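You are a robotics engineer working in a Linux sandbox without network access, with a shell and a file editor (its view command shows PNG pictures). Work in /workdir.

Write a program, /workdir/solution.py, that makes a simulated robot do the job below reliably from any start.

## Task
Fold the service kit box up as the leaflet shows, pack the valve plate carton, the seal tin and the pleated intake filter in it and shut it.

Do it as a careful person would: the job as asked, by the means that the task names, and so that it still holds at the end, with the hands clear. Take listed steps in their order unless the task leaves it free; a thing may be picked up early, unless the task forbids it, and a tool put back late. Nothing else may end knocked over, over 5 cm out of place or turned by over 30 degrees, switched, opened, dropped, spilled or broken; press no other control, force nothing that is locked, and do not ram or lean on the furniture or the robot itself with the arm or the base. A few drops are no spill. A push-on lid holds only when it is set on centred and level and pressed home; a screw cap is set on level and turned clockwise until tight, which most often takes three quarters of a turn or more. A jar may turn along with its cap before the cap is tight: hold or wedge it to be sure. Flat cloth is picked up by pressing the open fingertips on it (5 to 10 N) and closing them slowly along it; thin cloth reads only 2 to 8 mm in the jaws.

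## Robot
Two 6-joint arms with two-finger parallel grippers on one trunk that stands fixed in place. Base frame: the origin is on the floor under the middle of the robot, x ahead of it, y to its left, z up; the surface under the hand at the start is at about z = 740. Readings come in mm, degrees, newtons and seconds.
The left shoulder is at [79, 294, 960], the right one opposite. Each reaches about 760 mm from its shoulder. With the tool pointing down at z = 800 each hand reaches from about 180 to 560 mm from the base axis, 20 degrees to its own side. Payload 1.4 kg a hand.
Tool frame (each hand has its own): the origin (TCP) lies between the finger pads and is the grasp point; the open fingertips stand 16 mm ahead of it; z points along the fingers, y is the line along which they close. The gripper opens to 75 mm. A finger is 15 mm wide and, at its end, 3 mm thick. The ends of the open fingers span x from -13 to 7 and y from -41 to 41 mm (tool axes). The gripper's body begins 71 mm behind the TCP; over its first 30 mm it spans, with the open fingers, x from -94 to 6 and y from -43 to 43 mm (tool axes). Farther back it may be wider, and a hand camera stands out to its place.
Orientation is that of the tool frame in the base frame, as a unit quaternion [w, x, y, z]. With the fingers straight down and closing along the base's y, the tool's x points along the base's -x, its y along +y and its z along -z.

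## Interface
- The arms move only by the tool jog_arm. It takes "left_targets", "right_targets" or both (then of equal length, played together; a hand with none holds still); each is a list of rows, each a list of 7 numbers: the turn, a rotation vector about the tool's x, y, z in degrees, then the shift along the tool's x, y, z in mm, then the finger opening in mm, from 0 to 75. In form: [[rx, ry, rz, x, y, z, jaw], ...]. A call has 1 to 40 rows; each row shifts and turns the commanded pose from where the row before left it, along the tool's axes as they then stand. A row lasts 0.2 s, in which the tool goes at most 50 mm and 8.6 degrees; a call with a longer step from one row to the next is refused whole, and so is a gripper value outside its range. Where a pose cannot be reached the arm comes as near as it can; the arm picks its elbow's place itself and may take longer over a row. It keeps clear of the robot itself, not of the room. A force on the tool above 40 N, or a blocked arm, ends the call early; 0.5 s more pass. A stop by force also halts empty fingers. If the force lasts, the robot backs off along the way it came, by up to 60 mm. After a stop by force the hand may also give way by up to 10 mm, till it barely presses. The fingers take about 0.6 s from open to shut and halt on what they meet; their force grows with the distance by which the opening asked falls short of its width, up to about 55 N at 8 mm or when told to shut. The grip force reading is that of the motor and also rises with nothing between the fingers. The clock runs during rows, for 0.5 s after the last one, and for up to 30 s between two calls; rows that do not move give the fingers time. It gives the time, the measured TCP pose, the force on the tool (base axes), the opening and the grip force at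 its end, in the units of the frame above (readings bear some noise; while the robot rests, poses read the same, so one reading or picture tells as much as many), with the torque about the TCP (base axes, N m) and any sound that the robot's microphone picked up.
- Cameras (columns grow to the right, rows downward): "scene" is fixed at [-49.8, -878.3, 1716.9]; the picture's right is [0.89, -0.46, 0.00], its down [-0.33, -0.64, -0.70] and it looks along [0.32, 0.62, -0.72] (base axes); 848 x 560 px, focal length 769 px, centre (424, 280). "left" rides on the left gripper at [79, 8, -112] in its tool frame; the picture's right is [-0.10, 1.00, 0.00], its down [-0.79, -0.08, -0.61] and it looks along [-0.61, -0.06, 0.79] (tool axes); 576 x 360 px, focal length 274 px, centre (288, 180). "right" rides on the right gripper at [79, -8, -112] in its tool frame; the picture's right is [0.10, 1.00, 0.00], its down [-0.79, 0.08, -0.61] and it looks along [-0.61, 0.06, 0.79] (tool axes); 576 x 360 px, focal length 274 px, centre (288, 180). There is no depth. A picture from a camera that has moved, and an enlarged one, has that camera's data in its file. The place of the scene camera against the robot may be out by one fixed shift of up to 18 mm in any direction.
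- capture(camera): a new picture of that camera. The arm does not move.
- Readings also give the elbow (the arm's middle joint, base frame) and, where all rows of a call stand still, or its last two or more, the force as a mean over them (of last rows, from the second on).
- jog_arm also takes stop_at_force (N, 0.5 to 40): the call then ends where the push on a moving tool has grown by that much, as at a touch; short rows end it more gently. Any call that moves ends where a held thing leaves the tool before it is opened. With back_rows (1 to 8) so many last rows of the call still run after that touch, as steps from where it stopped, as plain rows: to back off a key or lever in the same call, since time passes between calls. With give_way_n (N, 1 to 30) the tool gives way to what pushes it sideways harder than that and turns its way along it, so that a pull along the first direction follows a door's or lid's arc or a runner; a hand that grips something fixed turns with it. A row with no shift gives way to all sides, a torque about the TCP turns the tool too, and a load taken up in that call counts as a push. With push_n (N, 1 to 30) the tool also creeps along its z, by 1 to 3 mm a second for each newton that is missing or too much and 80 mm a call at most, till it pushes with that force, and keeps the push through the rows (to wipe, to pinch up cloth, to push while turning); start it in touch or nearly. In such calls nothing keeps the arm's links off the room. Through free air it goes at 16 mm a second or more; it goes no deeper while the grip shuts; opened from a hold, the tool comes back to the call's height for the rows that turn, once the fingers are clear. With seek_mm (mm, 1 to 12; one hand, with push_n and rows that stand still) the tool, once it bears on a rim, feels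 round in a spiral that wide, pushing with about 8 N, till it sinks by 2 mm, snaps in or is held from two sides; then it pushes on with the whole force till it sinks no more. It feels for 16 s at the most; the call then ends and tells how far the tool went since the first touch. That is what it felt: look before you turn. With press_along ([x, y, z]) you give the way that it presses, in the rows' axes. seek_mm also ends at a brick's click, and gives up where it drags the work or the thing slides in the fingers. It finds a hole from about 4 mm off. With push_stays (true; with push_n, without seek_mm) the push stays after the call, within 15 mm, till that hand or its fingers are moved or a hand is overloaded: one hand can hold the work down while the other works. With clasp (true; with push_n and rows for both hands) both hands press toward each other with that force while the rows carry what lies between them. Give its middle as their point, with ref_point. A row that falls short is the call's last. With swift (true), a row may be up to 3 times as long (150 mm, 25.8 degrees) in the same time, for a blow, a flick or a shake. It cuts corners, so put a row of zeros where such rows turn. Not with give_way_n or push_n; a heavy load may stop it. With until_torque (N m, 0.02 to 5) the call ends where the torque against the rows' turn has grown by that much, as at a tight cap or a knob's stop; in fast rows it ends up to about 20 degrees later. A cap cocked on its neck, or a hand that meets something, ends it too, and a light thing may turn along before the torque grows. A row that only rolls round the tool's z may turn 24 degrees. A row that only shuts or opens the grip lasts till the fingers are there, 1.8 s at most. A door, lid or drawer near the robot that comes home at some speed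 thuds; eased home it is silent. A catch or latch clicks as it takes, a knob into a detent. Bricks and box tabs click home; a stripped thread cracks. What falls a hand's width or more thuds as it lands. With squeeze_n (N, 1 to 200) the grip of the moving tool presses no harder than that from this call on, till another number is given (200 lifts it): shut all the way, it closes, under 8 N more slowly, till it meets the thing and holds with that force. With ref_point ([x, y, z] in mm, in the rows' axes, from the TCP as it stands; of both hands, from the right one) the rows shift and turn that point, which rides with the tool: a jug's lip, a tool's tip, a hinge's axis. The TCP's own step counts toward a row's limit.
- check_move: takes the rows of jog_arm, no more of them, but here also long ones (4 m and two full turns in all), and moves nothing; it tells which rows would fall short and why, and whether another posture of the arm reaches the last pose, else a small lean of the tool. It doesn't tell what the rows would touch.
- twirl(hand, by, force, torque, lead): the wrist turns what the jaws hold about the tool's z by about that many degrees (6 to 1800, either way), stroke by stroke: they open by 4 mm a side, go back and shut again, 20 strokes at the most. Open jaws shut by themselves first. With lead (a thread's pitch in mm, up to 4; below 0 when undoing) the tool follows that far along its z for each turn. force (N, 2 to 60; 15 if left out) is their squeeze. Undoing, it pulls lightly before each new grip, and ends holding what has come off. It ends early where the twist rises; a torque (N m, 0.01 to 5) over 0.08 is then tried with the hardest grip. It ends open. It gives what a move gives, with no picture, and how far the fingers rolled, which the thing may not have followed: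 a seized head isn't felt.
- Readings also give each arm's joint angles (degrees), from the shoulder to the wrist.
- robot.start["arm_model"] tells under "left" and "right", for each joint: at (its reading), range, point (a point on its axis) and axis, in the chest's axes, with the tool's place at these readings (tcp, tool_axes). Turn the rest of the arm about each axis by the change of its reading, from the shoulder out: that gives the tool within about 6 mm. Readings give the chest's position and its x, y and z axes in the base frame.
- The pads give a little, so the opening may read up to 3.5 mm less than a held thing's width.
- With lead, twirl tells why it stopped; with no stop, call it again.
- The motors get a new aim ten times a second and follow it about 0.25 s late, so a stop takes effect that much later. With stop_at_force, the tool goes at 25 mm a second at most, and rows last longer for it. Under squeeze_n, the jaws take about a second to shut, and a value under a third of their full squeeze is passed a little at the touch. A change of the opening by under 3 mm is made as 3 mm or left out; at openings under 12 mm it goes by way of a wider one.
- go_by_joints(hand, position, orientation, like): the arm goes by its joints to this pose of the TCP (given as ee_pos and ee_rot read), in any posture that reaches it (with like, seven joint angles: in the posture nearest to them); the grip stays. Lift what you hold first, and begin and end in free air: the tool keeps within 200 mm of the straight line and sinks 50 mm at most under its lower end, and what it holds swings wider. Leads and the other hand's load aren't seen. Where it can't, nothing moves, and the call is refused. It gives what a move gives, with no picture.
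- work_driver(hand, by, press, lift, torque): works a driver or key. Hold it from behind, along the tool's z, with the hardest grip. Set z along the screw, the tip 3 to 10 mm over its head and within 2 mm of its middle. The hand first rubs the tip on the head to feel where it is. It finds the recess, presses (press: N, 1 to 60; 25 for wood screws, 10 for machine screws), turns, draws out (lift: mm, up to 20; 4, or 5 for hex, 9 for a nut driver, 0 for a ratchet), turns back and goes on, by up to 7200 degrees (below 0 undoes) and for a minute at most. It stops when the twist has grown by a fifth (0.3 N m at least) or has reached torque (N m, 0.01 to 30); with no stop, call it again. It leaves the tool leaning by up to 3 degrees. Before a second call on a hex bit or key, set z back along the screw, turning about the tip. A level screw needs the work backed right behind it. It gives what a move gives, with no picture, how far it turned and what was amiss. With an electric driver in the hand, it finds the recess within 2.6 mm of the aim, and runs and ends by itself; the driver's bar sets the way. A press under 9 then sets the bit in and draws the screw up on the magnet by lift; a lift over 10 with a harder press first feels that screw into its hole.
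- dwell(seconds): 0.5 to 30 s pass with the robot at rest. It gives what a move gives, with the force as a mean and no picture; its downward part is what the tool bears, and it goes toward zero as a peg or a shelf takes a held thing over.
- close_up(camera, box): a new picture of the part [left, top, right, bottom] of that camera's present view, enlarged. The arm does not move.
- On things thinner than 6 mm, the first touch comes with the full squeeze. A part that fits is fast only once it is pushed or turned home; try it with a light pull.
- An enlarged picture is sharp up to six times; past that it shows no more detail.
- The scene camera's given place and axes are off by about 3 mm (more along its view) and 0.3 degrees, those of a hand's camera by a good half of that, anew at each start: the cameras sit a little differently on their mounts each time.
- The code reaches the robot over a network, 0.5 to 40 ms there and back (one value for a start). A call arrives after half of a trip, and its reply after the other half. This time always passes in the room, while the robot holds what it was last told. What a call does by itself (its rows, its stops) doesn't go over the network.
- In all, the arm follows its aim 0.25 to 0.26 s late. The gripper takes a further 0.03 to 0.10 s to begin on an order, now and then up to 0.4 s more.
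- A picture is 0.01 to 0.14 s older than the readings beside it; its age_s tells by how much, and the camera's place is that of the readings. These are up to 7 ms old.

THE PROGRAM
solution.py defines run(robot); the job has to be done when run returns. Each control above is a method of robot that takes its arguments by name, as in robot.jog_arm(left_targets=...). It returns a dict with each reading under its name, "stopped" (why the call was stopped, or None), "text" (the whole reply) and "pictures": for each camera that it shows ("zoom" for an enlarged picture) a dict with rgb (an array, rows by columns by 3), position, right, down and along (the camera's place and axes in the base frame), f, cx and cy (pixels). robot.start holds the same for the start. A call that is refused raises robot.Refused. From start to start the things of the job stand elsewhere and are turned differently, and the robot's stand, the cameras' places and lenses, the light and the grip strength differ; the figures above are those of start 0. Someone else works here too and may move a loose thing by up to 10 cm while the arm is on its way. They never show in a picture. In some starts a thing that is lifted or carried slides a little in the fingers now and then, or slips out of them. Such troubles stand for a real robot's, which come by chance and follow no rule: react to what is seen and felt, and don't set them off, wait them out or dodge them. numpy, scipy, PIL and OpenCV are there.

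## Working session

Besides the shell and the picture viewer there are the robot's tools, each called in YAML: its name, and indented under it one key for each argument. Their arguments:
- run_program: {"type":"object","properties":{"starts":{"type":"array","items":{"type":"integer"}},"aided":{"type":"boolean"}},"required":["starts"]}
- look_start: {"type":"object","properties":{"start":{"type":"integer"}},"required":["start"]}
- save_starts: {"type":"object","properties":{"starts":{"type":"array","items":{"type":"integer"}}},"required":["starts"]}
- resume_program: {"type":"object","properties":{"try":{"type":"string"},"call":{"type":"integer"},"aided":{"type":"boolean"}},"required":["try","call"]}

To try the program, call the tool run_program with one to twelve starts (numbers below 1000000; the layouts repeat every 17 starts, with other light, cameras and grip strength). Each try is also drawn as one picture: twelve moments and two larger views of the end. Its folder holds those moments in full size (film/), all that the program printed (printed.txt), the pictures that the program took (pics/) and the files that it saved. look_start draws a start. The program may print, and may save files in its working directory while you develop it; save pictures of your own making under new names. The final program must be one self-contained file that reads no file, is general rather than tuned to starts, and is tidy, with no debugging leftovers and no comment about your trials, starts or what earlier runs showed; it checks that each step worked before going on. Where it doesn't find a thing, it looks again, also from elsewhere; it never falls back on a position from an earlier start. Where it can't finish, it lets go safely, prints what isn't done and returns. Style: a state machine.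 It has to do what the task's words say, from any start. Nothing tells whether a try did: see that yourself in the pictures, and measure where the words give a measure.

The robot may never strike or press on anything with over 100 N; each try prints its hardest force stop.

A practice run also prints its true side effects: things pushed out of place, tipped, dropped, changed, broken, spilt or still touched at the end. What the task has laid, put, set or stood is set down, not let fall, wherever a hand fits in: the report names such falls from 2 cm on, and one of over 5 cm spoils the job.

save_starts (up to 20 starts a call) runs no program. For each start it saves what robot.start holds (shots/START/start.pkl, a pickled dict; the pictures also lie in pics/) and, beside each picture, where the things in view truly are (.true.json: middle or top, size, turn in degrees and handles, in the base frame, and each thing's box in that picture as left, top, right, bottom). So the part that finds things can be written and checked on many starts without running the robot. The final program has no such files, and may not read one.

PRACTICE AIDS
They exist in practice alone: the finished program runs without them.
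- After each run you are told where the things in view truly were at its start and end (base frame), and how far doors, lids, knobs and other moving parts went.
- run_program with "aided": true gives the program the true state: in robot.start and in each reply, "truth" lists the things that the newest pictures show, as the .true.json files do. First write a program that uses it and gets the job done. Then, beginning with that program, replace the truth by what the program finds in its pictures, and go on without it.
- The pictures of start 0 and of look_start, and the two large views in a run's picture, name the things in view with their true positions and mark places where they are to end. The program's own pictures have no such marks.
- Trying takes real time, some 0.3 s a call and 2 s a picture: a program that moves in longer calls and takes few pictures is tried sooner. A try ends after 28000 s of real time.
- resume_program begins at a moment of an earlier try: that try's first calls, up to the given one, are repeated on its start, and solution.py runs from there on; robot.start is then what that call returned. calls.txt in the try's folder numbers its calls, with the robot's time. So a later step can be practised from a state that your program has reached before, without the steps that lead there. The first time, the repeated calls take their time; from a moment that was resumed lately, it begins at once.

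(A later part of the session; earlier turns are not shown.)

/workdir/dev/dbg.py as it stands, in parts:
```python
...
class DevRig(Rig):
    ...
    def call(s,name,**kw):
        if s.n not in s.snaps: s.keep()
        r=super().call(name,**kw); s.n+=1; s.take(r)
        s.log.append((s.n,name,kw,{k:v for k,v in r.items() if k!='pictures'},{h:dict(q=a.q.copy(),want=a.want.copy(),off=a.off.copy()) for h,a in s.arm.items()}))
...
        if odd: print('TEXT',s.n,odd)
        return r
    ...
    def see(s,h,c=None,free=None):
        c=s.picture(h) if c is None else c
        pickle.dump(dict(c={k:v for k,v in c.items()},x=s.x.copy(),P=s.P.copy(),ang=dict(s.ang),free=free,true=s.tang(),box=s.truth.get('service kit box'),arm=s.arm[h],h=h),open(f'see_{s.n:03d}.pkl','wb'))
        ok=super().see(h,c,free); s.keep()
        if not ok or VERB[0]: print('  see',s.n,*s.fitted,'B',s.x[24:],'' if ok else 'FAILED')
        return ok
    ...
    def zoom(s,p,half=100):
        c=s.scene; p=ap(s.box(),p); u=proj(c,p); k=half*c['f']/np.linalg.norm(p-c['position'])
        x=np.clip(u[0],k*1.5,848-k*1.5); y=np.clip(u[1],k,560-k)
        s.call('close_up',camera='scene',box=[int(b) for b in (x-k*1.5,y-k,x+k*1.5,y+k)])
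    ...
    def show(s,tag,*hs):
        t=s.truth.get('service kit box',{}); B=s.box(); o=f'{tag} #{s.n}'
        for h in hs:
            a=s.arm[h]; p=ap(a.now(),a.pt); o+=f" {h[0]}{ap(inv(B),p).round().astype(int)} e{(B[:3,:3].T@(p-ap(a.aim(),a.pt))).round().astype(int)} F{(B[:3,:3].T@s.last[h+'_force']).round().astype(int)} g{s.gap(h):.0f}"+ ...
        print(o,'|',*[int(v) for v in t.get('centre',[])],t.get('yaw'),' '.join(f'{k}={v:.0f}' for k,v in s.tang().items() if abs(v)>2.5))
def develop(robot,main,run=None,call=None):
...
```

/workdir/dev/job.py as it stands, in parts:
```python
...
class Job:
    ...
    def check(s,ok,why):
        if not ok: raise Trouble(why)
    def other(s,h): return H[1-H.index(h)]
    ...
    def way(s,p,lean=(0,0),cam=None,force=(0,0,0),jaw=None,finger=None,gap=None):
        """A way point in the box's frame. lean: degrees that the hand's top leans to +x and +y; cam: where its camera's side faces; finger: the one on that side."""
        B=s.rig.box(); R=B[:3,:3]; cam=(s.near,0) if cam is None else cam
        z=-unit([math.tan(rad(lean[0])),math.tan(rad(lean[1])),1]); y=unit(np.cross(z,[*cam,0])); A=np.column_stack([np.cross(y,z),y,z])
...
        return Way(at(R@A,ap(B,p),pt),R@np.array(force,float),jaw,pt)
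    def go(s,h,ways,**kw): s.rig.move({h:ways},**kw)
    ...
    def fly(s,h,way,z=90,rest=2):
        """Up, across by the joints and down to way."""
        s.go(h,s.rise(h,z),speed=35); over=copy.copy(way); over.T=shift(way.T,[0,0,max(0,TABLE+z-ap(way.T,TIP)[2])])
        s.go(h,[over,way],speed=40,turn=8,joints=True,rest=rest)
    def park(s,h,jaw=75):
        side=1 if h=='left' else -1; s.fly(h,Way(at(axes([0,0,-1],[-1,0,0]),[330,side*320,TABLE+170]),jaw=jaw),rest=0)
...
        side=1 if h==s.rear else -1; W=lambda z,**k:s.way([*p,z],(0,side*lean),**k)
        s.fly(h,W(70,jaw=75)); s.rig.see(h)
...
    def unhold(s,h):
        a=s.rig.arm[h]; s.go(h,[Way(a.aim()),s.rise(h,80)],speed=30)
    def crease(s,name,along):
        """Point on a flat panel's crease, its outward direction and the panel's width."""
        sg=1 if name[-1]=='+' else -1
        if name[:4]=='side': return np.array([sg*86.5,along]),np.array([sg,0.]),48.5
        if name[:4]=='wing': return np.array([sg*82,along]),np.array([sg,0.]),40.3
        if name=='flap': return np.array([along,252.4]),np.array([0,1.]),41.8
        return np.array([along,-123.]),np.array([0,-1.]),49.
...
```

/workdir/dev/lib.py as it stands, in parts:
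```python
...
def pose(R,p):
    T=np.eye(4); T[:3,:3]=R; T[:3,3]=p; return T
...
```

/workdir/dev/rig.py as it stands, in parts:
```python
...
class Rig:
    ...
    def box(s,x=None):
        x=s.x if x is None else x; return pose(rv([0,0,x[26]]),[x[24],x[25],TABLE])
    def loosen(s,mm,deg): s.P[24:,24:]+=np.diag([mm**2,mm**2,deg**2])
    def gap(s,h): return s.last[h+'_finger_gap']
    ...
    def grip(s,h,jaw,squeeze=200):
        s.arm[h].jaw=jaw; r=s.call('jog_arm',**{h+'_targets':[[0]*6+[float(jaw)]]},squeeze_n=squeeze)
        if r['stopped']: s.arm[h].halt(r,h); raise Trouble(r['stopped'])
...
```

```bash
cd /workdir && cat dev/job.py dev/dbg.py dev/dry.py solution.py
```

```text
from rig import *
def rad(a): return math.radians(a)
class Job:
    def __init__(s,rig): s.rig=rig; s.near=1; s.front,s.rear='left','right'
    def check(s,ok,why):
        if not ok: raise Trouble(why)
    def other(s,h): return H[1-H.index(h)]
    def orient(s):
        s.near=1 if math.cos(rad(s.rig.x[26]))<0 else -1; s.front,s.rear=H[::s.near]
    def way(s,p,lean=(0,0),cam=None,force=(0,0,0),jaw=None,finger=None,gap=None):
        """A way point in the box's frame. lean: degrees that the hand's top leans to +x and +y; cam: where its camera's side faces; finger: the one on that side."""
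        B=s.rig.box(); R=B[:3,:3]; cam=(s.near,0) if cam is None else cam
        z=-unit([math.tan(rad(lean[0])),math.tan(rad(lean[1])),1]); y=unit(np.cross(z,[*cam,0])); A=np.column_stack([np.cross(y,z),y,z])
        pt=TIP if finger is None or not np.any(finger) else np.array([0,np.sign(y[:2]@finger)*(jaw if gap is None else gap)/2,16])
        return Way(at(R@A,ap(B,p),pt),R@np.array(force,float),jaw,pt)
    def go(s,h,ways,**kw): s.rig.move({h:ways},**kw)
    def rise(s,h,z=110,jaw=None):
        T=s.rig.arm[h].aim(); up=max(0,TABLE+z-ap(T,TIP)[2]); return Way(shift(T,[0,0,up]),jaw=jaw)
    def fly(s,h,way,z=90,rest=2):
        """Up, across by the joints and down to way."""
        s.go(h,s.rise(h,z),speed=35); over=copy.copy(way); over.T=shift(way.T,[0,0,max(0,TABLE+z-ap(way.T,TIP)[2])])
        s.go(h,[over,way],speed=40,turn=8,joints=True,rest=rest)
    def park(s,h,jaw=75):
        side=1 if h=='left' else -1; s.fly(h,Way(at(axes([0,0,-1],[-1,0,0]),[330,side*320,TABLE+170]),jaw=jaw),rest=0)
    def hold(s,h,p,lean=28,force=20):
        side=1 if h==s.rear else -1; W=lambda z,**k:s.way([*p,z],(0,side*lean),**k)
        s.fly(h,W(70,jaw=75)); s.rig.see(h)
        s.go(h,W(12,jaw=0),speed=20,rest=1); s.go(h,[W(3),W(3,force=(0,0,-6))],speed=4,rest=1); s.go(h,W(3,force=(0,-side*force*.2,-force)))
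    def unhold(s,h):
        a=s.rig.arm[h]; s.go(h,[Way(a.aim()),s.rise(h,80)],speed=30)
    def crease(s,name,along):
        """Point on a flat panel's crease, its outward direction and the panel's width."""
        sg=1 if name[-1]=='+' else -1
        if name[:4]=='side': return np.array([sg*86.5,along]),np.array([sg,0.]),48.5
        if name[:4]=='wing': return np.array([sg*82,along]),np.array([sg,0.]),40.3
        if name=='flap': return np.array([along,252.4]),np.array([0,1.]),41.8
        return np.array([along,-123.]),np.array([0,-1.]),49.
    def station(s,h,name,along,lean):
        o,n,L=s.crease(name,along); side=1 if h==s.rear else -1
        cam,base=((0,side),np.array([0,side*lean])) if n[0] else ((s.near,0),np.array([s.near*lean,0]))
        def W(r,z,tilt=0,finger=1,push=(0,0),**kw): return s.way([*(o+r*n),z],base+tilt*n,cam,[*(push[0]*n),push[1]],finger=finger*n,**kw)
        return W,L
    def pry(s,h,name,along,angle=25,pinch=10,push=4,down=17):
        """Pinch between the panel's edge and the card behind its crease, and tip the edge up off the mat."""
        g=s.rig; W,L=s.station(h,name,along,0); r=L+6-75
        s.fly(h,W(r,25,4,-1,jaw=75),z=75); g.see(h); s.go(h,W(r,9,4,-1,jaw=75),rest=2); g.settle(h)
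        s.go(h,[W(r,3,4,-1,jaw=75),W(r+37,1,4,0,(0,-5))],speed=3,rest=1); s.go(h,W(r+37,1,4,0,(0,-10)))
        s.go(h,W(L-33,1,4,0,(-push,-down))); g.grip(h,0,pinch); o=f'{g.gap(h):.0f}'
        for _ in range(3):
            gap=g.gap(h); s.go(h,W(L-.8*gap,2.4,math.degrees(3/gap),-1,(-push,-down),gap=.6*gap),rest=2); o+=f" {g.gap(h):.0f}/{g.last[h+'_finger_force']:.0f}"
            if g.last[h+'_finger_force']>7 and abs(g.gap(h)-gap)<1.5: break
        gap=g.gap(h); s.check(L+2<gap<73,'no edge'); r=L-gap
        for a in np.arange(0,angle+1,5):
            e=np.array([L*math.cos(rad(a))-r,L*math.sin(rad(a))-3])
            s.go(h,W(r,3,-math.degrees(math.atan2(e[1],e[0])),-1,(-push,-down),gap=np.linalg.norm(e))); held=g.gap(h)>gap-12; o+=f" |{g.gap(h):.0f}/{g.last[h+'_finger_force']:.0f}"
            if not held: break
        if held: g.call('dwell',seconds=1)
        g.show(o,h); held=g.gap(h)>gap-14
        s.go(h,[W(r,3,-12,-1,(0,-3),jaw=75,gap=gap),W(r-5,25,-6,-1,jaw=75)],squeeze_n=200); s.check(held,'slipped'); g.ang[name]=8
    def fold(s,h,name,along,hold,lean=15,start=8,wait=5):
        """Lead the raised edge up with one finger pad and press the panel over to its stop."""
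        g=s.rig; W,L=s.station(h,name,along,lean); V=lambda r,z,push=(0,0),tilt=2:W(r,z,tilt,1,push,jaw=75); edge=L*math.cos(rad(start))
        s.fly(h,V(edge+10,20),z=65,rest=1)
        if hold: s.hold(s.other(h),hold)
        g.see(h,free={name:5}); s.go(h,V(edge+8,4),rest=2); g.settle(h); g.show('by',h)
        k=L/48.5; ways=[V(edge,4),V(edge,4,(-5,0))]+[V(L*math.cos(rad(a)),z*k,(-5,1)) for a,z in ((17,9),(30,18),(45,25),(60,30),(90,33))]
        s.go(h,ways+[V(-12*k,31*k,(-5,-1)),V(-24*k,26*k,(-5,-3))],speed=6,rest=2); g.show('over',h)
        g.call('dwell',seconds=wait); g.ang[name]=79; s.go(h,[V(0,30*k,(-2,0)),V(22,30*k),V(22,75)],speed=15); g.show('done',h)
    def drag(s,h,name,goal):
        """Take the blank by a standing side and set it down at goal (x, y, yaw)."""
        g=s.rig; W,L=s.station(h,name,35,15)
        s.fly(h,W(5,75,5,0,jaw=50)); g.see(h,free={name:5}); s.go(h,W(4,27,5,0,jaw=50),rest=1)
        g.grip(h,0,30); g.show('grip',h)
        s.check(0.5<g.gap(h)<8,'no wall')
        g.x[24:]=[*goal[:2],g.x[26]+(goal[2]-g.x[26]+180)%360-180]; g.loosen(6,3)
        a=g.arm[h]; s.go(h,[Way(shift(a.aim(),[0,0,4])),W(4,31,5,0),W(4,27,5,0)],speed=15,turn=4,rest=2); g.show('there',h)
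        s.go(h,[W(4,27,5,0,jaw=50)]*3+[W(5,80,5,0,jaw=75)],squeeze_n=200); g.see(h,free={name:5}); g.show('left',h)
    def ear(s,h,end,sg,wait=4):
        """Take a standing ear from above and turn it in about its crease."""
        g=s.rig; name=('bear' if end>0 else 'fear')+'+-'[sg<0]; flip=-1 if sg==s.near else 1; first=0
        def W(a,z=29,jaw=0,side=88):
            F=lambda a:frames({'side'+name[-1]:side,name:a})[name]
            cam=flip*end*F(max(a,first))[:2,1]
            return s.way([*ap(F(a),[sg*(85+z),end*(104+4*flip),1.5])[:2],z],cam*(12 if flip<0 else 0),cam,jaw=jaw)
        while first<40 and not g.easy(h,W(0).T): first+=5
        s.fly(h,W(0,65,44,82),z=75); g.see(h,free={'side'+name[-1]:4}); s.go(h,W(0,jaw=44,side=82),speed=15,rest=1)
        s.go(h,W(first/2,jaw=25,side=84)); g.grip(h,0,25); s.check(0.5<g.gap(h)<9,'no ear')
        s.go(h,[W(a) for a in np.linspace(first,138,9)],turn=8,rest=2); g.show(f'over {first}',h)
        g.call('dwell',seconds=wait); g.ang[name]=78; s.go(h,[W(a) for a in (120,100,82)]+[W(82,jaw=30,side=83)]*3+[W(82,70,30,83)],turn=8,speed=20,squeeze_n=200); g.show('done',h)
    def roll(s,h):
        """Raise the front wall by the inner wall's edge, roll that over the ears and squeeze it home."""
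        g=s.rig
        def W(y,z,lean,jaw,force=(0,0)): return s.way([0,y,z],(0,-lean),None,[0,*force],jaw,(0,1))
        s.fly(h,W(-190,25,28,0),z=70,rest=1); g.see(h,free={'inner':5}); s.go(h,W(-184,5,28,0),rest=2); g.settle(h); g.show('by',h)
        for w in ((-174,5,28,0),(-172,5,28,0,(3,0)),(-168,14,28,0,(3,0)),(-162,26,28,0,(3,0)),(-148,44,28,0,(3,0)),(-130,58,25,20,(3,0)),(-108,68,22,40,(3,0)),(-85,74,20,60,(3,0)),(-66,76,15,60,(3,0)),
                  (-52,76,15,60,(3,-1)),(-41,66,12,60,(3,-2)),(-36,52,10,60,(2,-3)),(-38,38,8,45,(0,-3)),(-46,28,4,30,(0,-2)),(-54,24,2,21,(0,-1))):
            s.go(h,W(*w),speed=8); g.show(w[:2],h)
            if w[:2] in((-66,76),(-36,52)): g.zoom([0,-70,40],90)
        s.go(h,W(-63,24,0,11)); g.show('in',h); g.grip(h,0,40); g.show('pinch',h); g.zoom([0,-70,40],90)
        g.grip(h,36); g.show('open',h); s.go(h,W(-50,75,0,36)); g.show('up',h); g.zoom([0,-70,40],90)
# development wrapper: logs, truth, resume
from job import *
import traceback
MARGIN=[False]; VERB=[False]
class DevRig(Rig):
    def __init__(s,robot):
        s.n=0; s.truth={}; s.snaps={}; s.log=[]; s.job=None; s.scene={k:v for k,v in robot.start['pictures'].get('scene',{}).items() if k!='rgb'}
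        super().__init__(robot); s.take(robot.start); s.picno=0
    def take(s,r):
        for t in r.get('truth',[]): s.truth[t['name'].replace('service kit box ','')]=t
    def keep(s):
        skip=('robot','snaps','log','last','job','rig')
        s.snaps[s.n]=pickle.dumps([{k:v for k,v in o.__dict__.items() if k not in skip} for o in (s,s.job)])
    def call(s,name,**kw):
        if s.n not in s.snaps: s.keep()
        r=super().call(name,**kw); s.n+=1; s.take(r)
        s.log.append((s.n,name,kw,{k:v for k,v in r.items() if k!='pictures'},{h:dict(q=a.q.copy(),want=a.want.copy(),off=a.off.copy()) for h,a in s.arm.items()}))
        odd=[l for l in r['text'].split('\n') if l and name in('jog_arm','dwell') and not re.match(r'(left|right)(_| joints allow)|chest|clock|stops so',l)]
        if odd: print('TEXT',s.n,odd)
        return r
    def play(s,*a,**k):
        try: return super().play(*a,**k)
        finally: s.keep()
    def see(s,h,c=None,free=None):
        c=s.picture(h) if c is None else c
        pickle.dump(dict(c={k:v for k,v in c.items()},x=s.x.copy(),P=s.P.copy(),ang=dict(s.ang),free=free,true=s.tang(),box=s.truth.get('service kit box'),arm=s.arm[h],h=h),open(f'see_{s.n:03d}.pkl','wb'))
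        ok=super().see(h,c,free); s.keep()
        if not ok or VERB[0]: print('  see',s.n,*s.fitted,'B',s.x[24:],'' if ok else 'FAILED')
        return ok
    def tang(s): return {k:s.truth[n]['now'] for k,n in TRUE.items() if n in s.truth}
    def zoom(s,p,half=100):
        c=s.scene; p=ap(s.box(),p); u=proj(c,p); k=half*c['f']/np.linalg.norm(p-c['position'])
        x=np.clip(u[0],k*1.5,848-k*1.5); y=np.clip(u[1],k,560-k)
        s.call('close_up',camera='scene',box=[int(b) for b in (x-k*1.5,y-k,x+k*1.5,y+k)])
    def margin(s,h):
        o=''; a=s.arm[h]; d=ap(s.arm[H[1-H.index(h)]].cmd,[-43,0,-150])-ap(a.cmd,[-43,0,-150])
        for tag,v in (('arm',unit(d*[1,1,0])),('body',np.array([-1.,0,0]))):
            if tag=='body' and a.cmd[0,3]>380 or tag=='arm' and np.linalg.norm(d)>300: continue
            t=s.call('check_move',**{h+'_targets':[[0,0,0,*map(float,a.cmd[:3,:3].T@v*5),float(a.jaw)]]*8})['text']; m=re.search(r'row (\d+): the arm would',t)
            if m: o+=f' !{tag}{5*int(m[1])-5}'
        return o
    def show(s,tag,*hs):
        t=s.truth.get('service kit box',{}); B=s.box(); o=f'{tag} #{s.n}'
        for h in hs:
            a=s.arm[h]; p=ap(a.now(),a.pt); o+=f" {h[0]}{ap(inv(B),p).round().astype(int)} e{(B[:3,:3].T@(p-ap(a.aim(),a.pt))).round().astype(int)} F{(B[:3,:3].T@s.last[h+'_force']).round().astype(int)} g{s.gap(h):.0f}"+(s.margin(h) if MARGIN[0] else '')
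        print(o,'|',*[int(v) for v in t.get('centre',[])],t.get('yaw'),' '.join(f'{k}={v:.0f}' for k,v in s.tang().items() if abs(v)>2.5))
def develop(robot,main,run=None,call=None):
    g=DevRig(robot); job=Job(g); g.job=job
    if not run:
        t=g.truth['service kit box']; g.x[24:]=[*t['centre'][:2],t['yaw']]; g.P[24:,24:]=np.diag([1,1,.2]); job.orient()
        for h in H: g.see(h,robot.start['pictures'][h])
    else:
        snaps=pickle.load(open(glob.glob(f'/workdir/runs/{run}_*/snaps.pkl')[0],'rb')); a,b=pickle.loads(snaps[call])
        g.__dict__.update(a); job.__dict__.update(b); g.snaps={k:v for k,v in snaps.items() if k<=call}; g.take(robot.start)
    if type(robot).__name__=='Fake': robot.bind(g)
    try: main(job,g)
    except Trouble as e: print('TROUBLE',e); g.show('end',*H)
    except Exception: traceback.print_exc(file=sys.stdout)
    g.keep(); pickle.dump(g.snaps,open('snaps.pkl','wb')); pickle.dump(g.log,open('log.pkl','wb'))
import glob,sys
def retry(j,h,f,*a,**k):
    for i in range(4):
        try: return f(h,*a,**k)
        except Trouble as e: print('TROUBLE',e); j.go(h,j.rise(h,40,75),squeeze_n=200)
    raise Trouble('gave up')
# dry run of solution.py on ideal kinematics: catches code errors, reach and arm-arm guard trouble
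import sys; sys.path.insert(0,'/workdir/dev')
import dbg,os
from dbg import *
class Fake:
    def __init__(s,st):
        s.start=pickle.load(open(f'/workdir/shots/{st}/start.pkl','rb')); s.t=0; s.g=None; s.warned=set()
        s.start['truth']=json.load(open(f'/workdir/shots/{st}/pics/000_scene.true.json'))['things']
    def bind(s,g): s.g=g; s.T={h:g.arm[h].cmd.copy() for h in H}; s.q={h:g.arm[h].q.copy() for h in H}; s.jaw={h:g.arm[h].jaw for h in H}
    def reply(s):
        r={'text':'','stopped':None,'clock':s.t,'pictures':{}}
        for h in H:
            x,y,z,w=Rot.from_matrix(s.T[h][:3,:3]).as_quat(); q=np.zeros(7); q[IDX]=s.q[h]
            r.update({h+'_ee_pos':s.T[h][:3,3],h+'_ee_rot':[w,x,y,z],h+'_joint angles':q,h+'_force':np.zeros(3),h+'_finger_gap':s.jaw[h] or 55,h+'_finger_force':0})
        return r
    def jog_arm(s,left_targets=None,right_targets=None,**kw):
        R={h:r for h,r in zip(H,(left_targets,right_targets)) if r}; worst={}
        for i in range(len(next(iter(R.values())))):
            for h,rows in R.items():
                r=rows[i]; s.T[h]=s.T[h]@pose(rv(r[:3]),r[3:6]); s.jaw[h]=r[6]; k=s.g.arm[h].kin; s.q[h],e=k.ik(s.T[h],s.q[h])
                m=np.minimum(s.q[h]-k.lim[:,0],k.lim[:,1]-s.q[h])
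                if m.min()<4: worst[h+' limit']=(int(m.argmin())+1,s.q[h].round())
                if s.q[h][2]<30: worst[h+' stretched']=s.q[h].round()
                for p in ([-43,0,-170],[-43,0,-100],[79,0,-112],[-43,0,-240]):
                    P=ap(s.T[h],p)
                    if P[0]<158+45 and 825-45<P[2]<870+45 and abs(P[1])<470: worst[h+' plate']=P.round()
            d=min(np.linalg.norm(ap(s.T['left'],[-43.6,0,-a])-ap(s.T['right'],[-43.6,0,-b])) for a in (170,240) for b in (170,240))
            if d<150: worst['guard']=min(round(d),worst.get('guard',999))
            s.t+=.2
        s.t+=.5
        if worst: print('   !!',s.g.n+1,worst)
        return s.reply()
    def dwell(s,seconds): s.t+=seconds; return s.reply()
    def capture(s,camera): r=s.reply(); r['pictures'][camera]=None; return r
    def close_up(s,**k): return s.reply()
import json
if __name__=='__main__':
    os.makedirs('/tmp/dry',exist_ok=True); os.chdir('/tmp/dry'); dbg.DRY=True
    DevRig.see=lambda s,*a,**k:True
    if len(sys.argv)<3: DevRig.show=lambda s,*a:None
    Job.check=lambda s,ok,why:None
    ns={}; exec(open('/workdir/solution.py').read(),ns); f=Fake(sys.argv[1] if len(sys.argv)>1 else 6); ns['run'](f); print('dry time',round(f.t),'calls',f.g.n)
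import sys; sys.path.insert(0,'/workdir/dev')
from dbg import *
def run(robot): develop(robot,main,'042',134)
def main(j,g):
    j.hold('right',(0,150),lean=15); j.unhold('left')
    j.ear('left',-1,-1); j.ear('left',-1,1); j.unhold('right')
    retry(j,'left',j.pry,'inner',0,angle=35)
    j.hold('right',(18,25)); MARGIN[0]=True
    j.roll('left')
```

View /workdir/v/leaf.png

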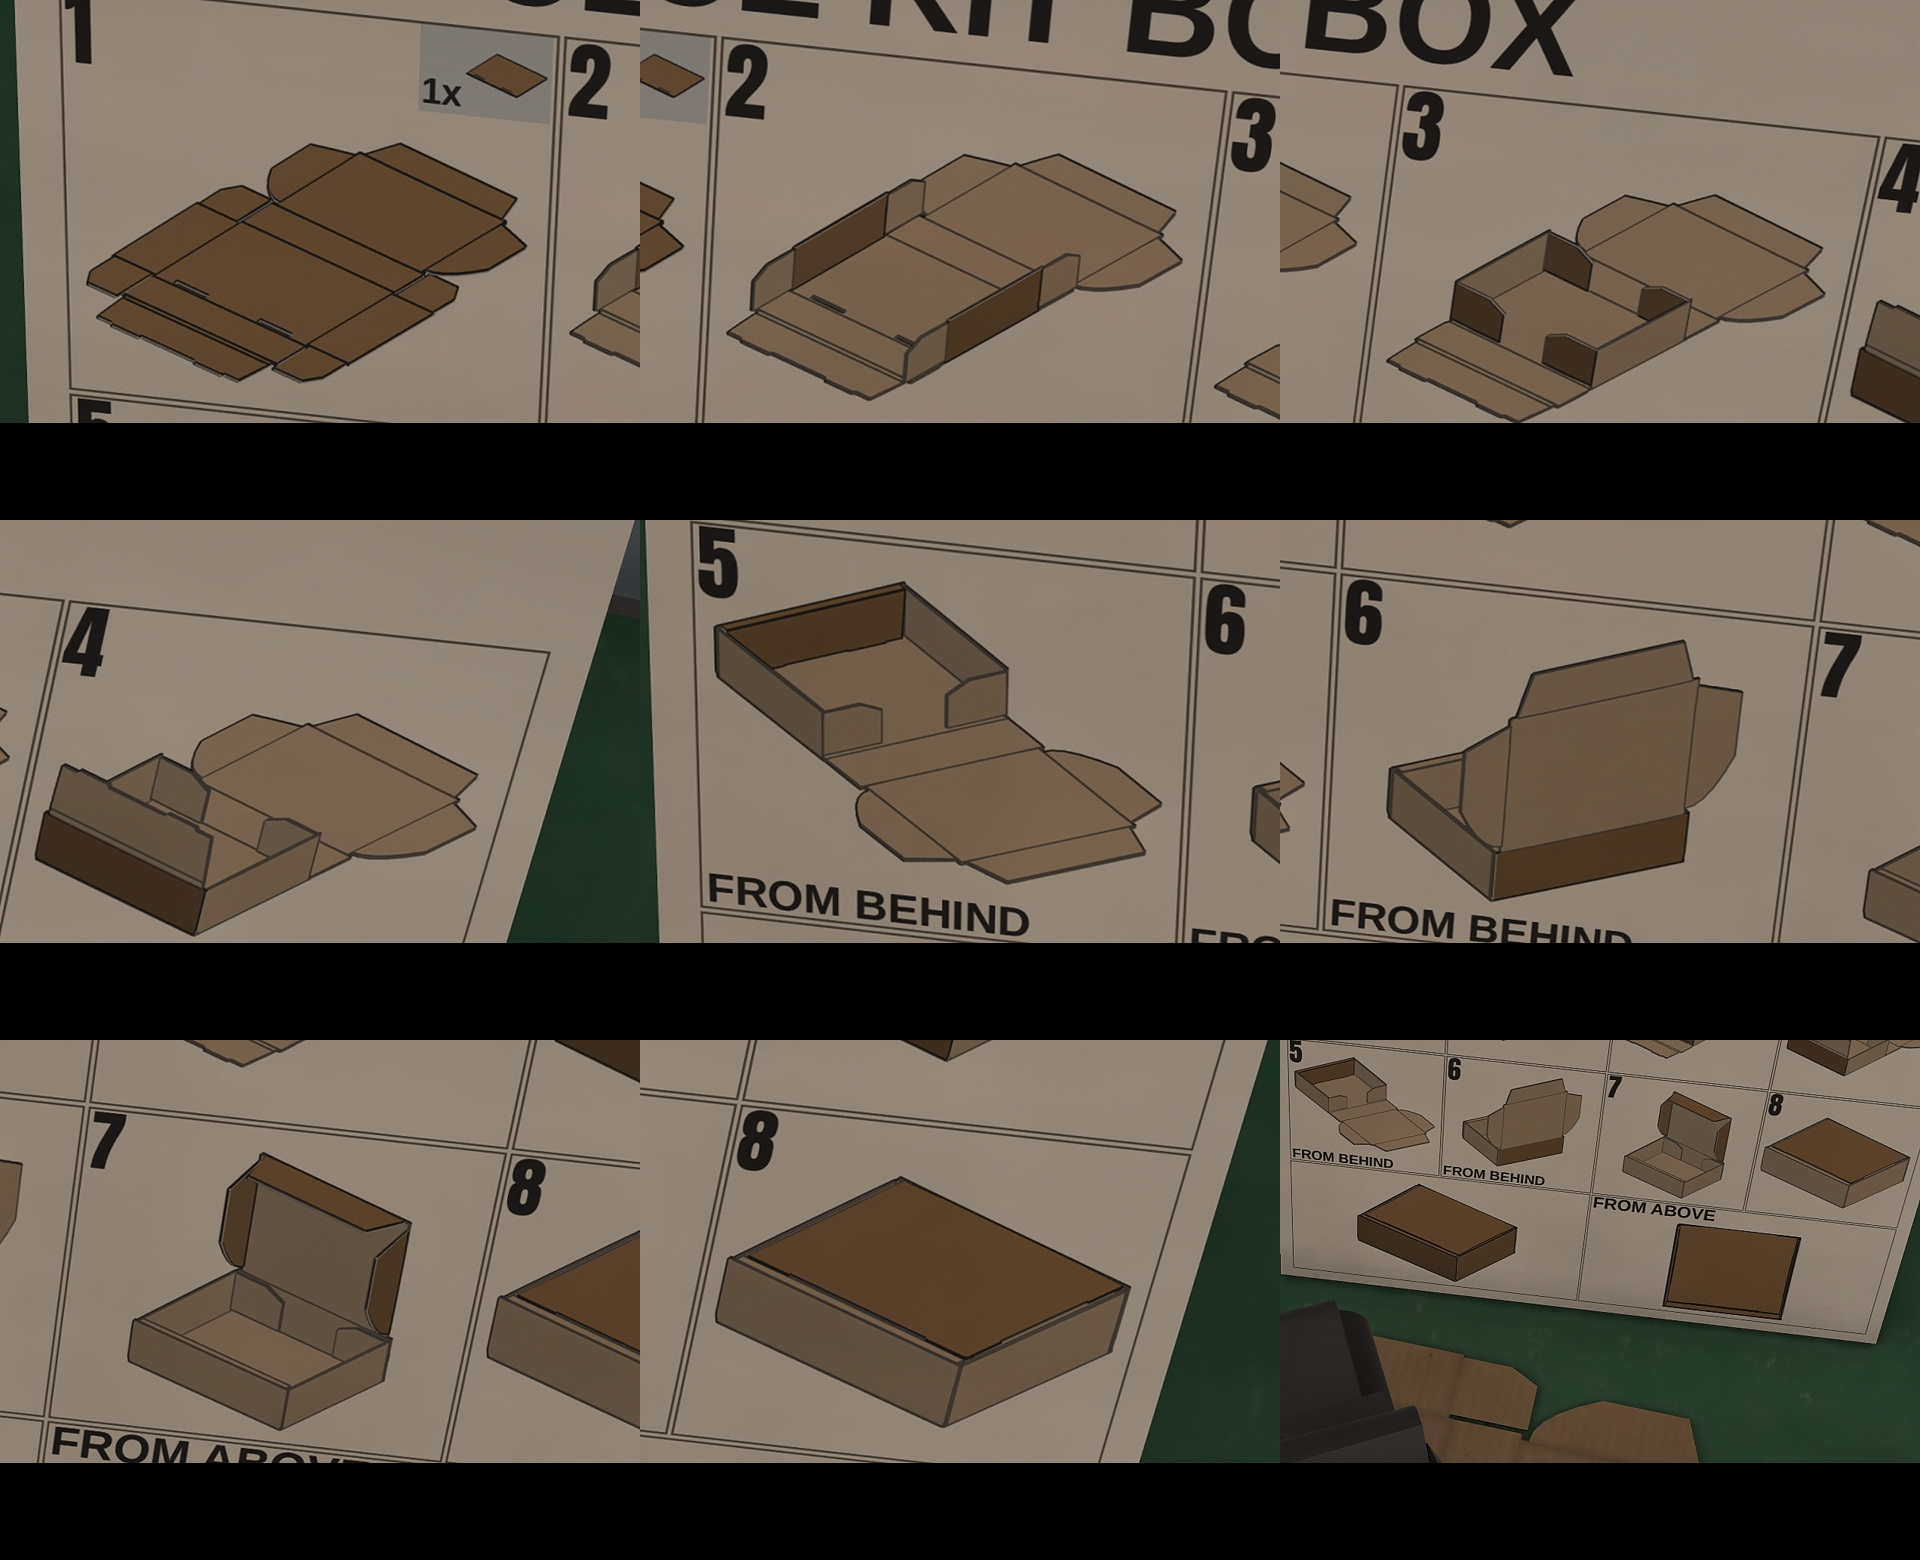

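```bash
cd /workdir && cat runs/044_start6/printed.txt; ls runs/044_start6 runs/044_start6/film runs/044_start6/pics | head -80; cat shots/6/pics/000_scene.true.json | head -c 3500
```

```text
over 0 #148 l[-58 -39  27] e[ 3  0 -2] F[-9  6 -1] g2 | 374 -42 742 180.0 side+=78 side-=90 fear-=137 bear+=78 bear-=77
done #150 l[-59 -69  71] e[-4  4  1] F[ 1  0 -4] g30 | 374 -42 742 180.0 side+=78 side-=80 fear-=79 bear+=78 bear-=77
over 25 #157 l[ 63 -39  28] e[-3  6 -1] F[ 4 -4  1] g2 | 374 -42 742 180.0 side+=88 side-=80 fear+=138 fear-=79 bear+=78 bear-=77
done #159 l[ 59 -71  72] e[-5  2  2] F[ 0 -1 -4] g30 | 374 -42 742 180.0 side+=78 side-=80 fear+=80 fear-=79 bear+=78 bear-=77
58 58/7 |58/8 |58/7 |56/9 |56/8 |55/6 |52/7 |47/0 |13/0 #179 l[   2 -101   -9] e[  2  13 -12] F[ 3 -6 15] g13 | 374 -43 742 180.0 side+=78 side-=80 fear+=80 fear-=80 bear+=78 bear-=77
TROUBLE slipped
57 57/6 57/6 55/10 |55/9 |55/8 |55/7 |54/6 |52/7 |52/7 |47/10 |46/3 #203 l[   3 -108   -7] e[  3   9 -10] F[ 5 -7 15] g22 | 376 -46 742 -180.0 inner=4 side+=78 side-=80 fear+=79 fear-=79 bear+=78 bear-=77
TROUBLE slipped
  see 208 left 49 0.7 [-0.2 -0.1 -0.  -0.8  0.8  0.6] {} B [371.9 -41.7 180. ] FAILED
TROUBLE no edge
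TROUBLE no edge
TROUBLE gave up
end #232 l[  -5 -148   44] e[-5  5  4] F[ 0  1 -2] g75 r[ -5 148  86] e[-5 -2  6] F[-1  0 -1] g0 | 375 -48 742 -180.0 inner=3 side+=78 side-=80 fear+=79 fear-=79 bear+=77 bear-=77
runs/044_start6:
calls.txt
film
film.png
log.pkl
pics
printed.txt
see_137.pkl
see_144.pkl
see_153.pkl
see_163.pkl
see_184.pkl
see_208.pkl
see_221.pkl
snaps.pkl
solution.py

runs/044_start6/film:
00_203s.png
01_216s.png
02_231s.png
03_248s.png
04_262s.png
05_276s.png
06_276s.png
07_291s.png
08_307s.png
09_325s.png
10_345s.png
11_351s.png

runs/044_start6/pics:
171_zoom.json
171_zoom.png
174_right.json
174_right.png
182_left.json
182_left.png
192_left.json
192_left.png
203_left.json
203_left.png
226_left.json
226_left.png
252_left.json
252_left.png
266_left.json
266_left.png
{"time_s": 0.0, "things": [{"name": "service kit box", "centre": [384.0, -87.0, 741.0], "size": [173.0, 143.0, 3.0], "yaw": 168.0, "tilt": 0, "foot_top_z": [740.0, 743.0], "box": [269, 260, 445, 347]}, {"name": "valve plate carton", "centre": [414.0, -471.0, 749.0], "size": [92.0, 58.0, 18.0], "yaw": 103.0, "tilt": 0, "foot_top_z": [740.0, 758.0], "box": [554, 411, 679, 503]}, {"name": "service kit box inside", "top": [383.0, -89.0, 743.0], "size": [146.0, 106.0], "yaw": 168.0}, {"name": "seal tin", "centre": [338.0, 272.0, 750.0], "size": [53.0, 53.0, 20.0], "yaw": 96.0, "tilt": 0, "foot_top_z": [740.0, 760.0], "box": [188, 196, 218, 221]}, {"name": "pleated intake filter", "centre": [457.0, 211.0, 751.0], "size": [46.0, 46.0, 22.0], "yaw": 125.0, "tilt": 0, "foot_top_z": [740.0, 762.0], "box": [274, 189, 305, 214]}, {"name": "service kit box lid", "centre": [345.0, -270.0, 741.0], "moves": "turns", "axis": [-0.98, 0.2, 0.0], "pivot": [359.0, -204.0, 741.0], "now": 0.0, "shut_open": [90.0, 0.0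], "box": [323, 331, 522, 444]}, {"name": "service kit box back wall", "centre": [364.0, -181.0, 741.0], "moves": "turns", "axis": [-0.98, 0.2, 0.0], "pivot": [369.0, -157.0, 741.0], "now": -0.0, "shut_open": [90.0, 0.0], "box": [305, 310, 463, 370]}, {"name": "service kit box right front ear", "centre": [295.0, 31.0, 741.0], "handles": [[304.0, 52.0, 741.0]], "moves": "turns", "axis": [0.98, -0.2, 0.0], "pivot": [289.0, 2.0, 741.0], "now": -0.0, "shut_open": [90.0, 0.0], "box": [226, 269, 268, 297]}, {"name": "service kit box right lid wing", "centre": [247.0, -252.0, 741.0], "handles": [[231.0, -260.0, 741.0]], "moves": "turns", "axis": [0.2, 0.98, 0.0], "pivot": [265.0, -253.0, 741.0], "now": 0.0, "shut_open": [90.0, 0.0], "box": [301, 370, 367, 442]}, {"name": "service kit box right back ear", "centre": [256.0, -158.0, 741.0], "handles": [[256.0, -179.0, 741.0]], "moves": "turns", "axis": [-0.98, 0.2, 0.0], "pivot": [261.0, -131.0, 741.0], "now": 0.0, "shut_open": [90.0, 0.0], "box": [264, 344, 317, 381]}, {"name": "service kit box inner wall", "centre": [414.0, 60.0, 741.0], "handles": [[417.0, 75.0, 741.0]], "moves": "turns", "axis": [0.98, -0.2, 0.0], "pivot": [409.0, 37.0, 741.0], "now": 0.0, "shut_open": [90.0, 0.0], "box": [254, 231, 377, 269]}, {"name": "service kit box wall top", "centre": [409.0, 33.0, 741.0], "moves": "turns", "axis": [0.98, -0.2, 0.0], "pivot": [408.0, 30.0, 741.0], "now": -0.0, "shut_open": [90.0, 0.0], "box": [260, 244, 379, 271]}, {"name": "service kit box lid flap", "centre": [328.0, -354.0, 741.0], "handles": [[325.0, -366.0, 741.0]], "moves": "turns", "axis": [-0.98, 0.2, 0.0], "pivot": [332.0, -334.0, 741.0], "now": 0.0, "shut_open": [90.0, 0.0], "box": [375, 397, 529, 466]}, {"name": "service kit box left lid wing", "centre": [443.0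, -293.0, 741.0], "handles": [[454.0, -307.0, 741.0]], "moves": "turns", "axis": [-0.2, -0.98, 0.0], "pivot": [426.0, -286.0, 741.0], "now": 0.0, "shut_open": [90.0, 0.0], "box": [462, 332, 542, 392]}, {"name": "service kit box front wall", "centre": [403.0, 7.0, 741.0], "moves": "turns", "axis": [0.98, -0.2, 0.0], "pivot": [398.0, -17.0, 741.0], "now": -0.0, "shut_open": [90.0, 0.0], "box": [258, 245, 395, 288]}, {"name": "service kit box left back ear", "centre": [472.0, -203.0, 741.0], "handles": [[459.0, -221.0, 741.0]], "moves": "turns", "axis": [-0.98, 0.2, 0.0], "pivot": [478.0, -177.0, 741.0], "now": 0.0, "shut_open": [90.0, 0.0], "box": [445, 300, 492, 332]}]}
```

```bash
cd /workdir && python - <<'E'
s=open('dev/job.py').read()
s=s.replace("[330,side*320,TABLE+170]","[300,side*400,TABLE+200]")
i=s.index("    def roll(s,h):")
s=s[:i]+'''    def rock(s,h,p,end,angle,name,wait=3):
        """Take a standing wall at p and tip the box up on the crease at one end, so that the table bends that crease."""
        g=s.rig; piv=np.array([0,end*71.6,0])
        def W(a,z=0,jaw=0,push=0):
            w=s.way([*p,27+z],jaw=jaw,force=(0,0,-push)); R=rv([-end*a,0,0]); B=g.box(); w.T=B@pose(R,piv-R@piv)@inv(B)@w.T; return w
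        s.fly(h,W(0,45,40),z=75); g.see(h); s.go(h,W(0,0,40),speed=15,rest=1); g.grip(h,0,40); g.show('grip',h); s.check(0.5<g.gap(h)<13,'no wall')
        s.go(h,[W(a,push=4) for a in np.linspace(0,angle,10)],speed=15,turn=4,rest=2); g.show('up',h); g.zoom([0,0,60],200)
        g.call('dwell',seconds=wait); g.ang[name]=.6*(angle-12)
        s.go(h,[W(a) for a in np.linspace(angle,0,10)[1:]],speed=20,turn=6,rest=1); g.show('down',h)
        s.go(h,[W(0,0,40)]*3+[W(0,50,40)],squeeze_n=200); g.loosen(4,2); g.see(h,free={name:6}); g.show('left',h)
    def roll(s,h):
        """Raise the front wall by the inner wall's edge, roll that over the ears and squeeze it home."""
        g=s.rig
        def W(y,z,lean,jaw,force=(0,0)): return s.way([0,y,z],(0,-lean),None,[0,*force],jaw,(0,1))
        s.fly(h,W(-200,40,28,0),z=80,rest=1); s.hold(s.other(h),(18,25)); g.see(h,free={'front':5}); s.go(h,W(-185,12,28,0),rest=2); g.show('by',h)
        for w in ((-160,14,28,0),(-148,36,28,0,(2,0)),(-130,54,25,20,(3,0)),(-108,66,22,40,(3,0)),(-85,74,20,60,(3,0)),(-66,76,15,60,(3,0)),
                  (-52,76,15,60,(3,-1)),(-41,66,12,60,(3,-2)),(-36,52,10,60,(2,-3)),(-38,38,8,45,(0,-3)),(-46,28,4,30,(0,-2)),(-54,24,2,21,(0,-1))):
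            s.go(h,W(*w),speed=8); g.show(w[:2],h)
            if w[:2] in((-66,76),(-36,52)): g.zoom([0,-70,40],90)
        s.go(h,W(-63,24,0,11)); g.show('in',h); g.grip(h,0,40); g.show('pinch',h); g.zoom([0,-70,40],90)
        g.grip(h,36); g.show('open',h); s.go(h,W(-50,75,0,36)); g.show('up',h); g.zoom([0,-70,40],90)
'''
open('dev/job.py','w').write(s)
E
cat > solution.py <<'E'
import sys; sys.path.insert(0,'/workdir/dev')
from dbg import *
def run(robot): develop(robot,main,'044',159)
def main(j,g):
    j.unhold('right'); j.park('right'); VERB[0]=True
    j.rock('left',(55,-70),-1,40,'front')
    j.roll('left')
E
python dev/dry.py 6
```

```text
dry time 48 calls 199
```

resume_program:
  try: "044_start6"
  call: 159
  aided: true

```text
start 6: the program ran to its end; ended at 309 s after 44 calls; force stops 0; side effects: kit box is still touched; kit box left side is still touched; picture: runs/045_start6/film.png
truly, at the start (base frame, mm): service kit box middle [384.0, -87.0, 741.0], turned 168.0 degrees; valve plate carton middle [414.0, -471.0, 749.0], turned 103.0 degrees; service kit box inside top [383.0, -89.0, 743.0], turned 168.0 degrees; seal tin middle [338.0, 272.0, 750.0], turned 96.0 degrees; pleated intake filter middle [457.0, 211.0, 751.0], turned 125.0 degrees; service kit box lid middle [345.0, -270.0, 741.0], turned to 0.0 degrees (shut 90.0, open 0.0); service kit box back wall middle [364.0, -181.0, 741.0], turned to -0.0 degrees (shut 90.0, open 0.0); service kit box right front ear middle [295.0, 31.0, 741.0], turned to -0.0 degrees (shut 90.0, open 0.0); service kit box right lid wing middle [247.0, -252.0, 741.0], turned to 0.0 degrees (shut 90.0, open 0.0); service kit box right back ear middle [256.0, -158.0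, 741.0], turned to 0.0 degrees (shut 90.0, open 0.0); service kit box inner wall middle [414.0, 60.0, 741.0], turned to 0.0 degrees (shut 90.0, open 0.0); service kit box wall top middle [409.0, 33.0, 741.0], turned to -0.0 degrees (shut 90.0, open 0.0); service kit box lid flap middle [328.0, -354.0, 741.0], turned to 0.0 degrees (shut 90.0, open 0.0); service kit box left lid wing middle [443.0, -293.0, 741.0], turned to 0.0 degrees (shut 90.0, open 0.0); service kit box front wall middle [403.0, 7.0, 741.0], turned to -0.0 degrees (shut 90.0, open 0.0); service kit box left back ear middle [472.0, -203.0, 741.0], turned to 0.0 degrees (shut 90.0, open 0.0)
truly, at the end (base frame, mm): service kit box middle [351.0, -70.0, 741.0], turned 160.0 degrees; valve plate carton middle [414.0, -471.0, 749.0], turned 103.0 degrees; service kit box inside top [351.0, -72.0, 743.0], turned 160.0 degrees; seal tin middle [338.0, 272.0, 750.0], turned 96.0 degrees; pleated intake filter middle [457.0, 211.0, 751.0], turned 125.0 degrees; service kit box wall top middle [393.0, 44.0, 754.0], turned to 1.2 degrees (shut 90.0, open 0.0); service kit box inner wall middle [402.0, 68.0, 762.0], turned to 1.3 degrees (shut 90.0, open 0.0); service kit box front wall middle [384.0, 19.0, 748.0], turned to 14.4 degrees (shut 90.0, open 0.0); service kit box right front ear middle [318.0, 26.0, 771.0], turned to 69.5 degrees (shut 90.0, open 0.0); service kit box right side middle [265.0, -39.0, 765.0], turned to 78.1 degrees (shut 90.0, open 0.0); service kit box left side middle [437.0, -102.0, 765.0], turned to 79.6 degrees (shut 90.0, open 0.0); service kit box back wall middle [318.0, -160.0, 741.0], turned to 0.1 degrees (shut 90.0, open 0.0); service kit box left front ear middle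 [436.0, -22.0, 770.0], turned to 78.4 degrees (shut 90.0, open 0.0); service kit box right back ear middle [264.0, -117.0, 770.0], turned to 77.7 degrees (shut 90.0, open 0.0); service kit box left back ear middle [387.0, -162.0, 770.0], turned to 77.0 degrees (shut 90.0, open 0.0); service kit box lid middle [287.0, -245.0, 742.0], turned to 0.0 degrees (shut 90.0, open 0.0)
truly, parts that move: service kit box lid turns from 90 (shut) to 0 (open) degrees: 0 at the start, 0 to 1.9 on the way, 0 at the end; service kit box back wall turns from 90 (shut) to 0 (open) degrees: -0 at the start, -2.4 to 2.4 on the way, 0.1 at the end; service kit box right front ear turns from 90 (shut) to 0 (open) degrees: -0 at the start, -0.8 to 138.2 on the way, 69.5 at the end; service kit box right lid wing turns from 90 (shut) to 0 (open) degrees: 0 at the start, 0 to 0.2 on the way, 0.2 at the end; service kit box right back ear turns from 90 (shut) to 0 (open) degrees: 0 at the start, 0 to 77.9 on the way, 77.7 at the end; service kit box inner wall turns from 90 (shut) to 0 (open) degrees: 0 at the start, 0 to 1.4 on the way, 1.3 at the end; service kit box wall top turns from 90 (shut) to 0 (open) degrees: -0 at the start, -0 to 1.3 on the way, 1.2 at the end; service kit box lid flap turns from 90 (shut) to 0 (open) degrees: 0 at the start, 0 to 0 on the way, 0 at the end
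.7 -41.9 180.1] FAILED
  see 182 left 11 2.35 [ 1.   0.2  0.1 -0.  -6.  -1.7] {'front': 21} B [371.7 -41.9 180.1] FAILED
by #183 l[   2 -187    9] e[ 2 -2 -3] F[-1 -2  2] g0 | 351 -70 741 160.0 front=14 side+=78 side-=80 fear+=70 fear-=78 bear+=78 bear-=77
(-160, 14) #184 l[  -2 -159   15] e[-2  1  1] F[ 4 -2  2] g0 | 351 -70 741 160.0 front=14 side+=78 side-=80 fear+=70 fear-=78 bear+=78 bear-=77
(-148, 36) #185 l[  -6 -142   38] e[-6  6  2] F[-1  0 -3] g0 | 351 -70 741 160.0 front=14 side+=78 side-=80 fear+=70 fear-=78 bear+=78 bear-=77
(-130, 54) #186 l[  -5 -116   62] e[-5 14  8] F[ 1 -1 -4] g20 | 351 -70 741 160.0 front=14 side+=78 side-=80 fear+=70 fear-=78 bear+=78 bear-=77
(-108, 66) #187 l[ -5 -93  74] e[-5 15  8] F[-2 -1 -4] g40 | 351 -70 741 160.0 front=14 side+=78 side-=80 fear+=70 fear-=78 bear+=78 bear-=77
(-85, 74) #188 l[ -4 -70  84] e[-4 15 10] F[ 6 -4  1] g60 | 351 -70 741 160.0 front=14 side+=78 side-=80 fear+=70 fear-=78 bear+=78 bear-=77
(-66, 76) #189 l[ -6 -48  87] e[-6 18 11] F[ 6 -4  0] g60 | 351 -70 741 160.0 front=14 side+=78 side-=80 fear+=70 fear-=78 bear+=78 bear-=77
(-52, 76) #191 l[ -4 -38  83] e[-4 14  7] F[ 6 -4  1] g60 | 351 -70 741 160.0 front=14 side+=78 side-=80 fear+=70 fear-=78 bear+=78 bear-=77
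(-41, 66) #192 l[ -2 -27  70] e[-2 14  4] F[ 7 -5  1] g60 | 351 -70 741 160.0 front=14 side+=78 side-=80 fear+=70 fear-=78 bear+=78 bear-=77
(-36, 52) #193 l[ -1 -31  48] e[-1  5 -4] F[ 7 -5  0] g60 | 351 -70 741 160.0 front=14 side+=78 side-=80 fear+=70 fear-=78 bear+=78 bear-=77
(-38, 38) #195 l[  0 -43  31] e[ 0 -5 -7] F[ 6 -6  2] g45 | 351 -70 741 160.0 front=14 side+=78 side-=80 fear+=70 fear-=78 bear+=78 bear-=77
(-46, 28) #196 l[ -2 -47  25] e[-2 -1 -3] F[ 6 -6  2] g30 | 351 -70 741 160.0 front=14 side+=78 side-=80 fear+=70 fear-=78 bear+=78 bear-=77
(-54, 24) #197 l[ -3 -55  25] e[-3 -1  1] F[ 6 -6  2] g21 | 351 -70 741 160.0 front=14 side+=78 side-=80 fear+=70 fear-=78 bear+=78 bear-=77
in #198 l[ -3 -63  27] e[-3  0  3] F[ 6 -6  1] g10 | 351 -70 741 160.0 front=14 side+=78 side-=80 fear+=70 fear-=78 bear+=78 bear-=77
pinch #199 l[ -4 -62  28] e[-4  1  4] F[ 6 -5  2] g0 | 351 -70 741 160.0 front=14 side+=78 side-=80 fear+=70 fear-=78 bear+=78 bear-=77
open #201 l[ -4 -62  28] e[-4  1  4] F[ 2 -3  2] g36 | 351 -70 741 160.0 front=14 side+=78 side-=80 fear+=70 fear-=78 bear+=78 bear-=77
up #202 l[ -7 -47  77] e[-7  3  2] F[-1  0 -3] g36 | 351 -70 741 160.0 front=14 side+=78 side-=80 fear+=70 fear-=78 bear+=78 bear-=77
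```

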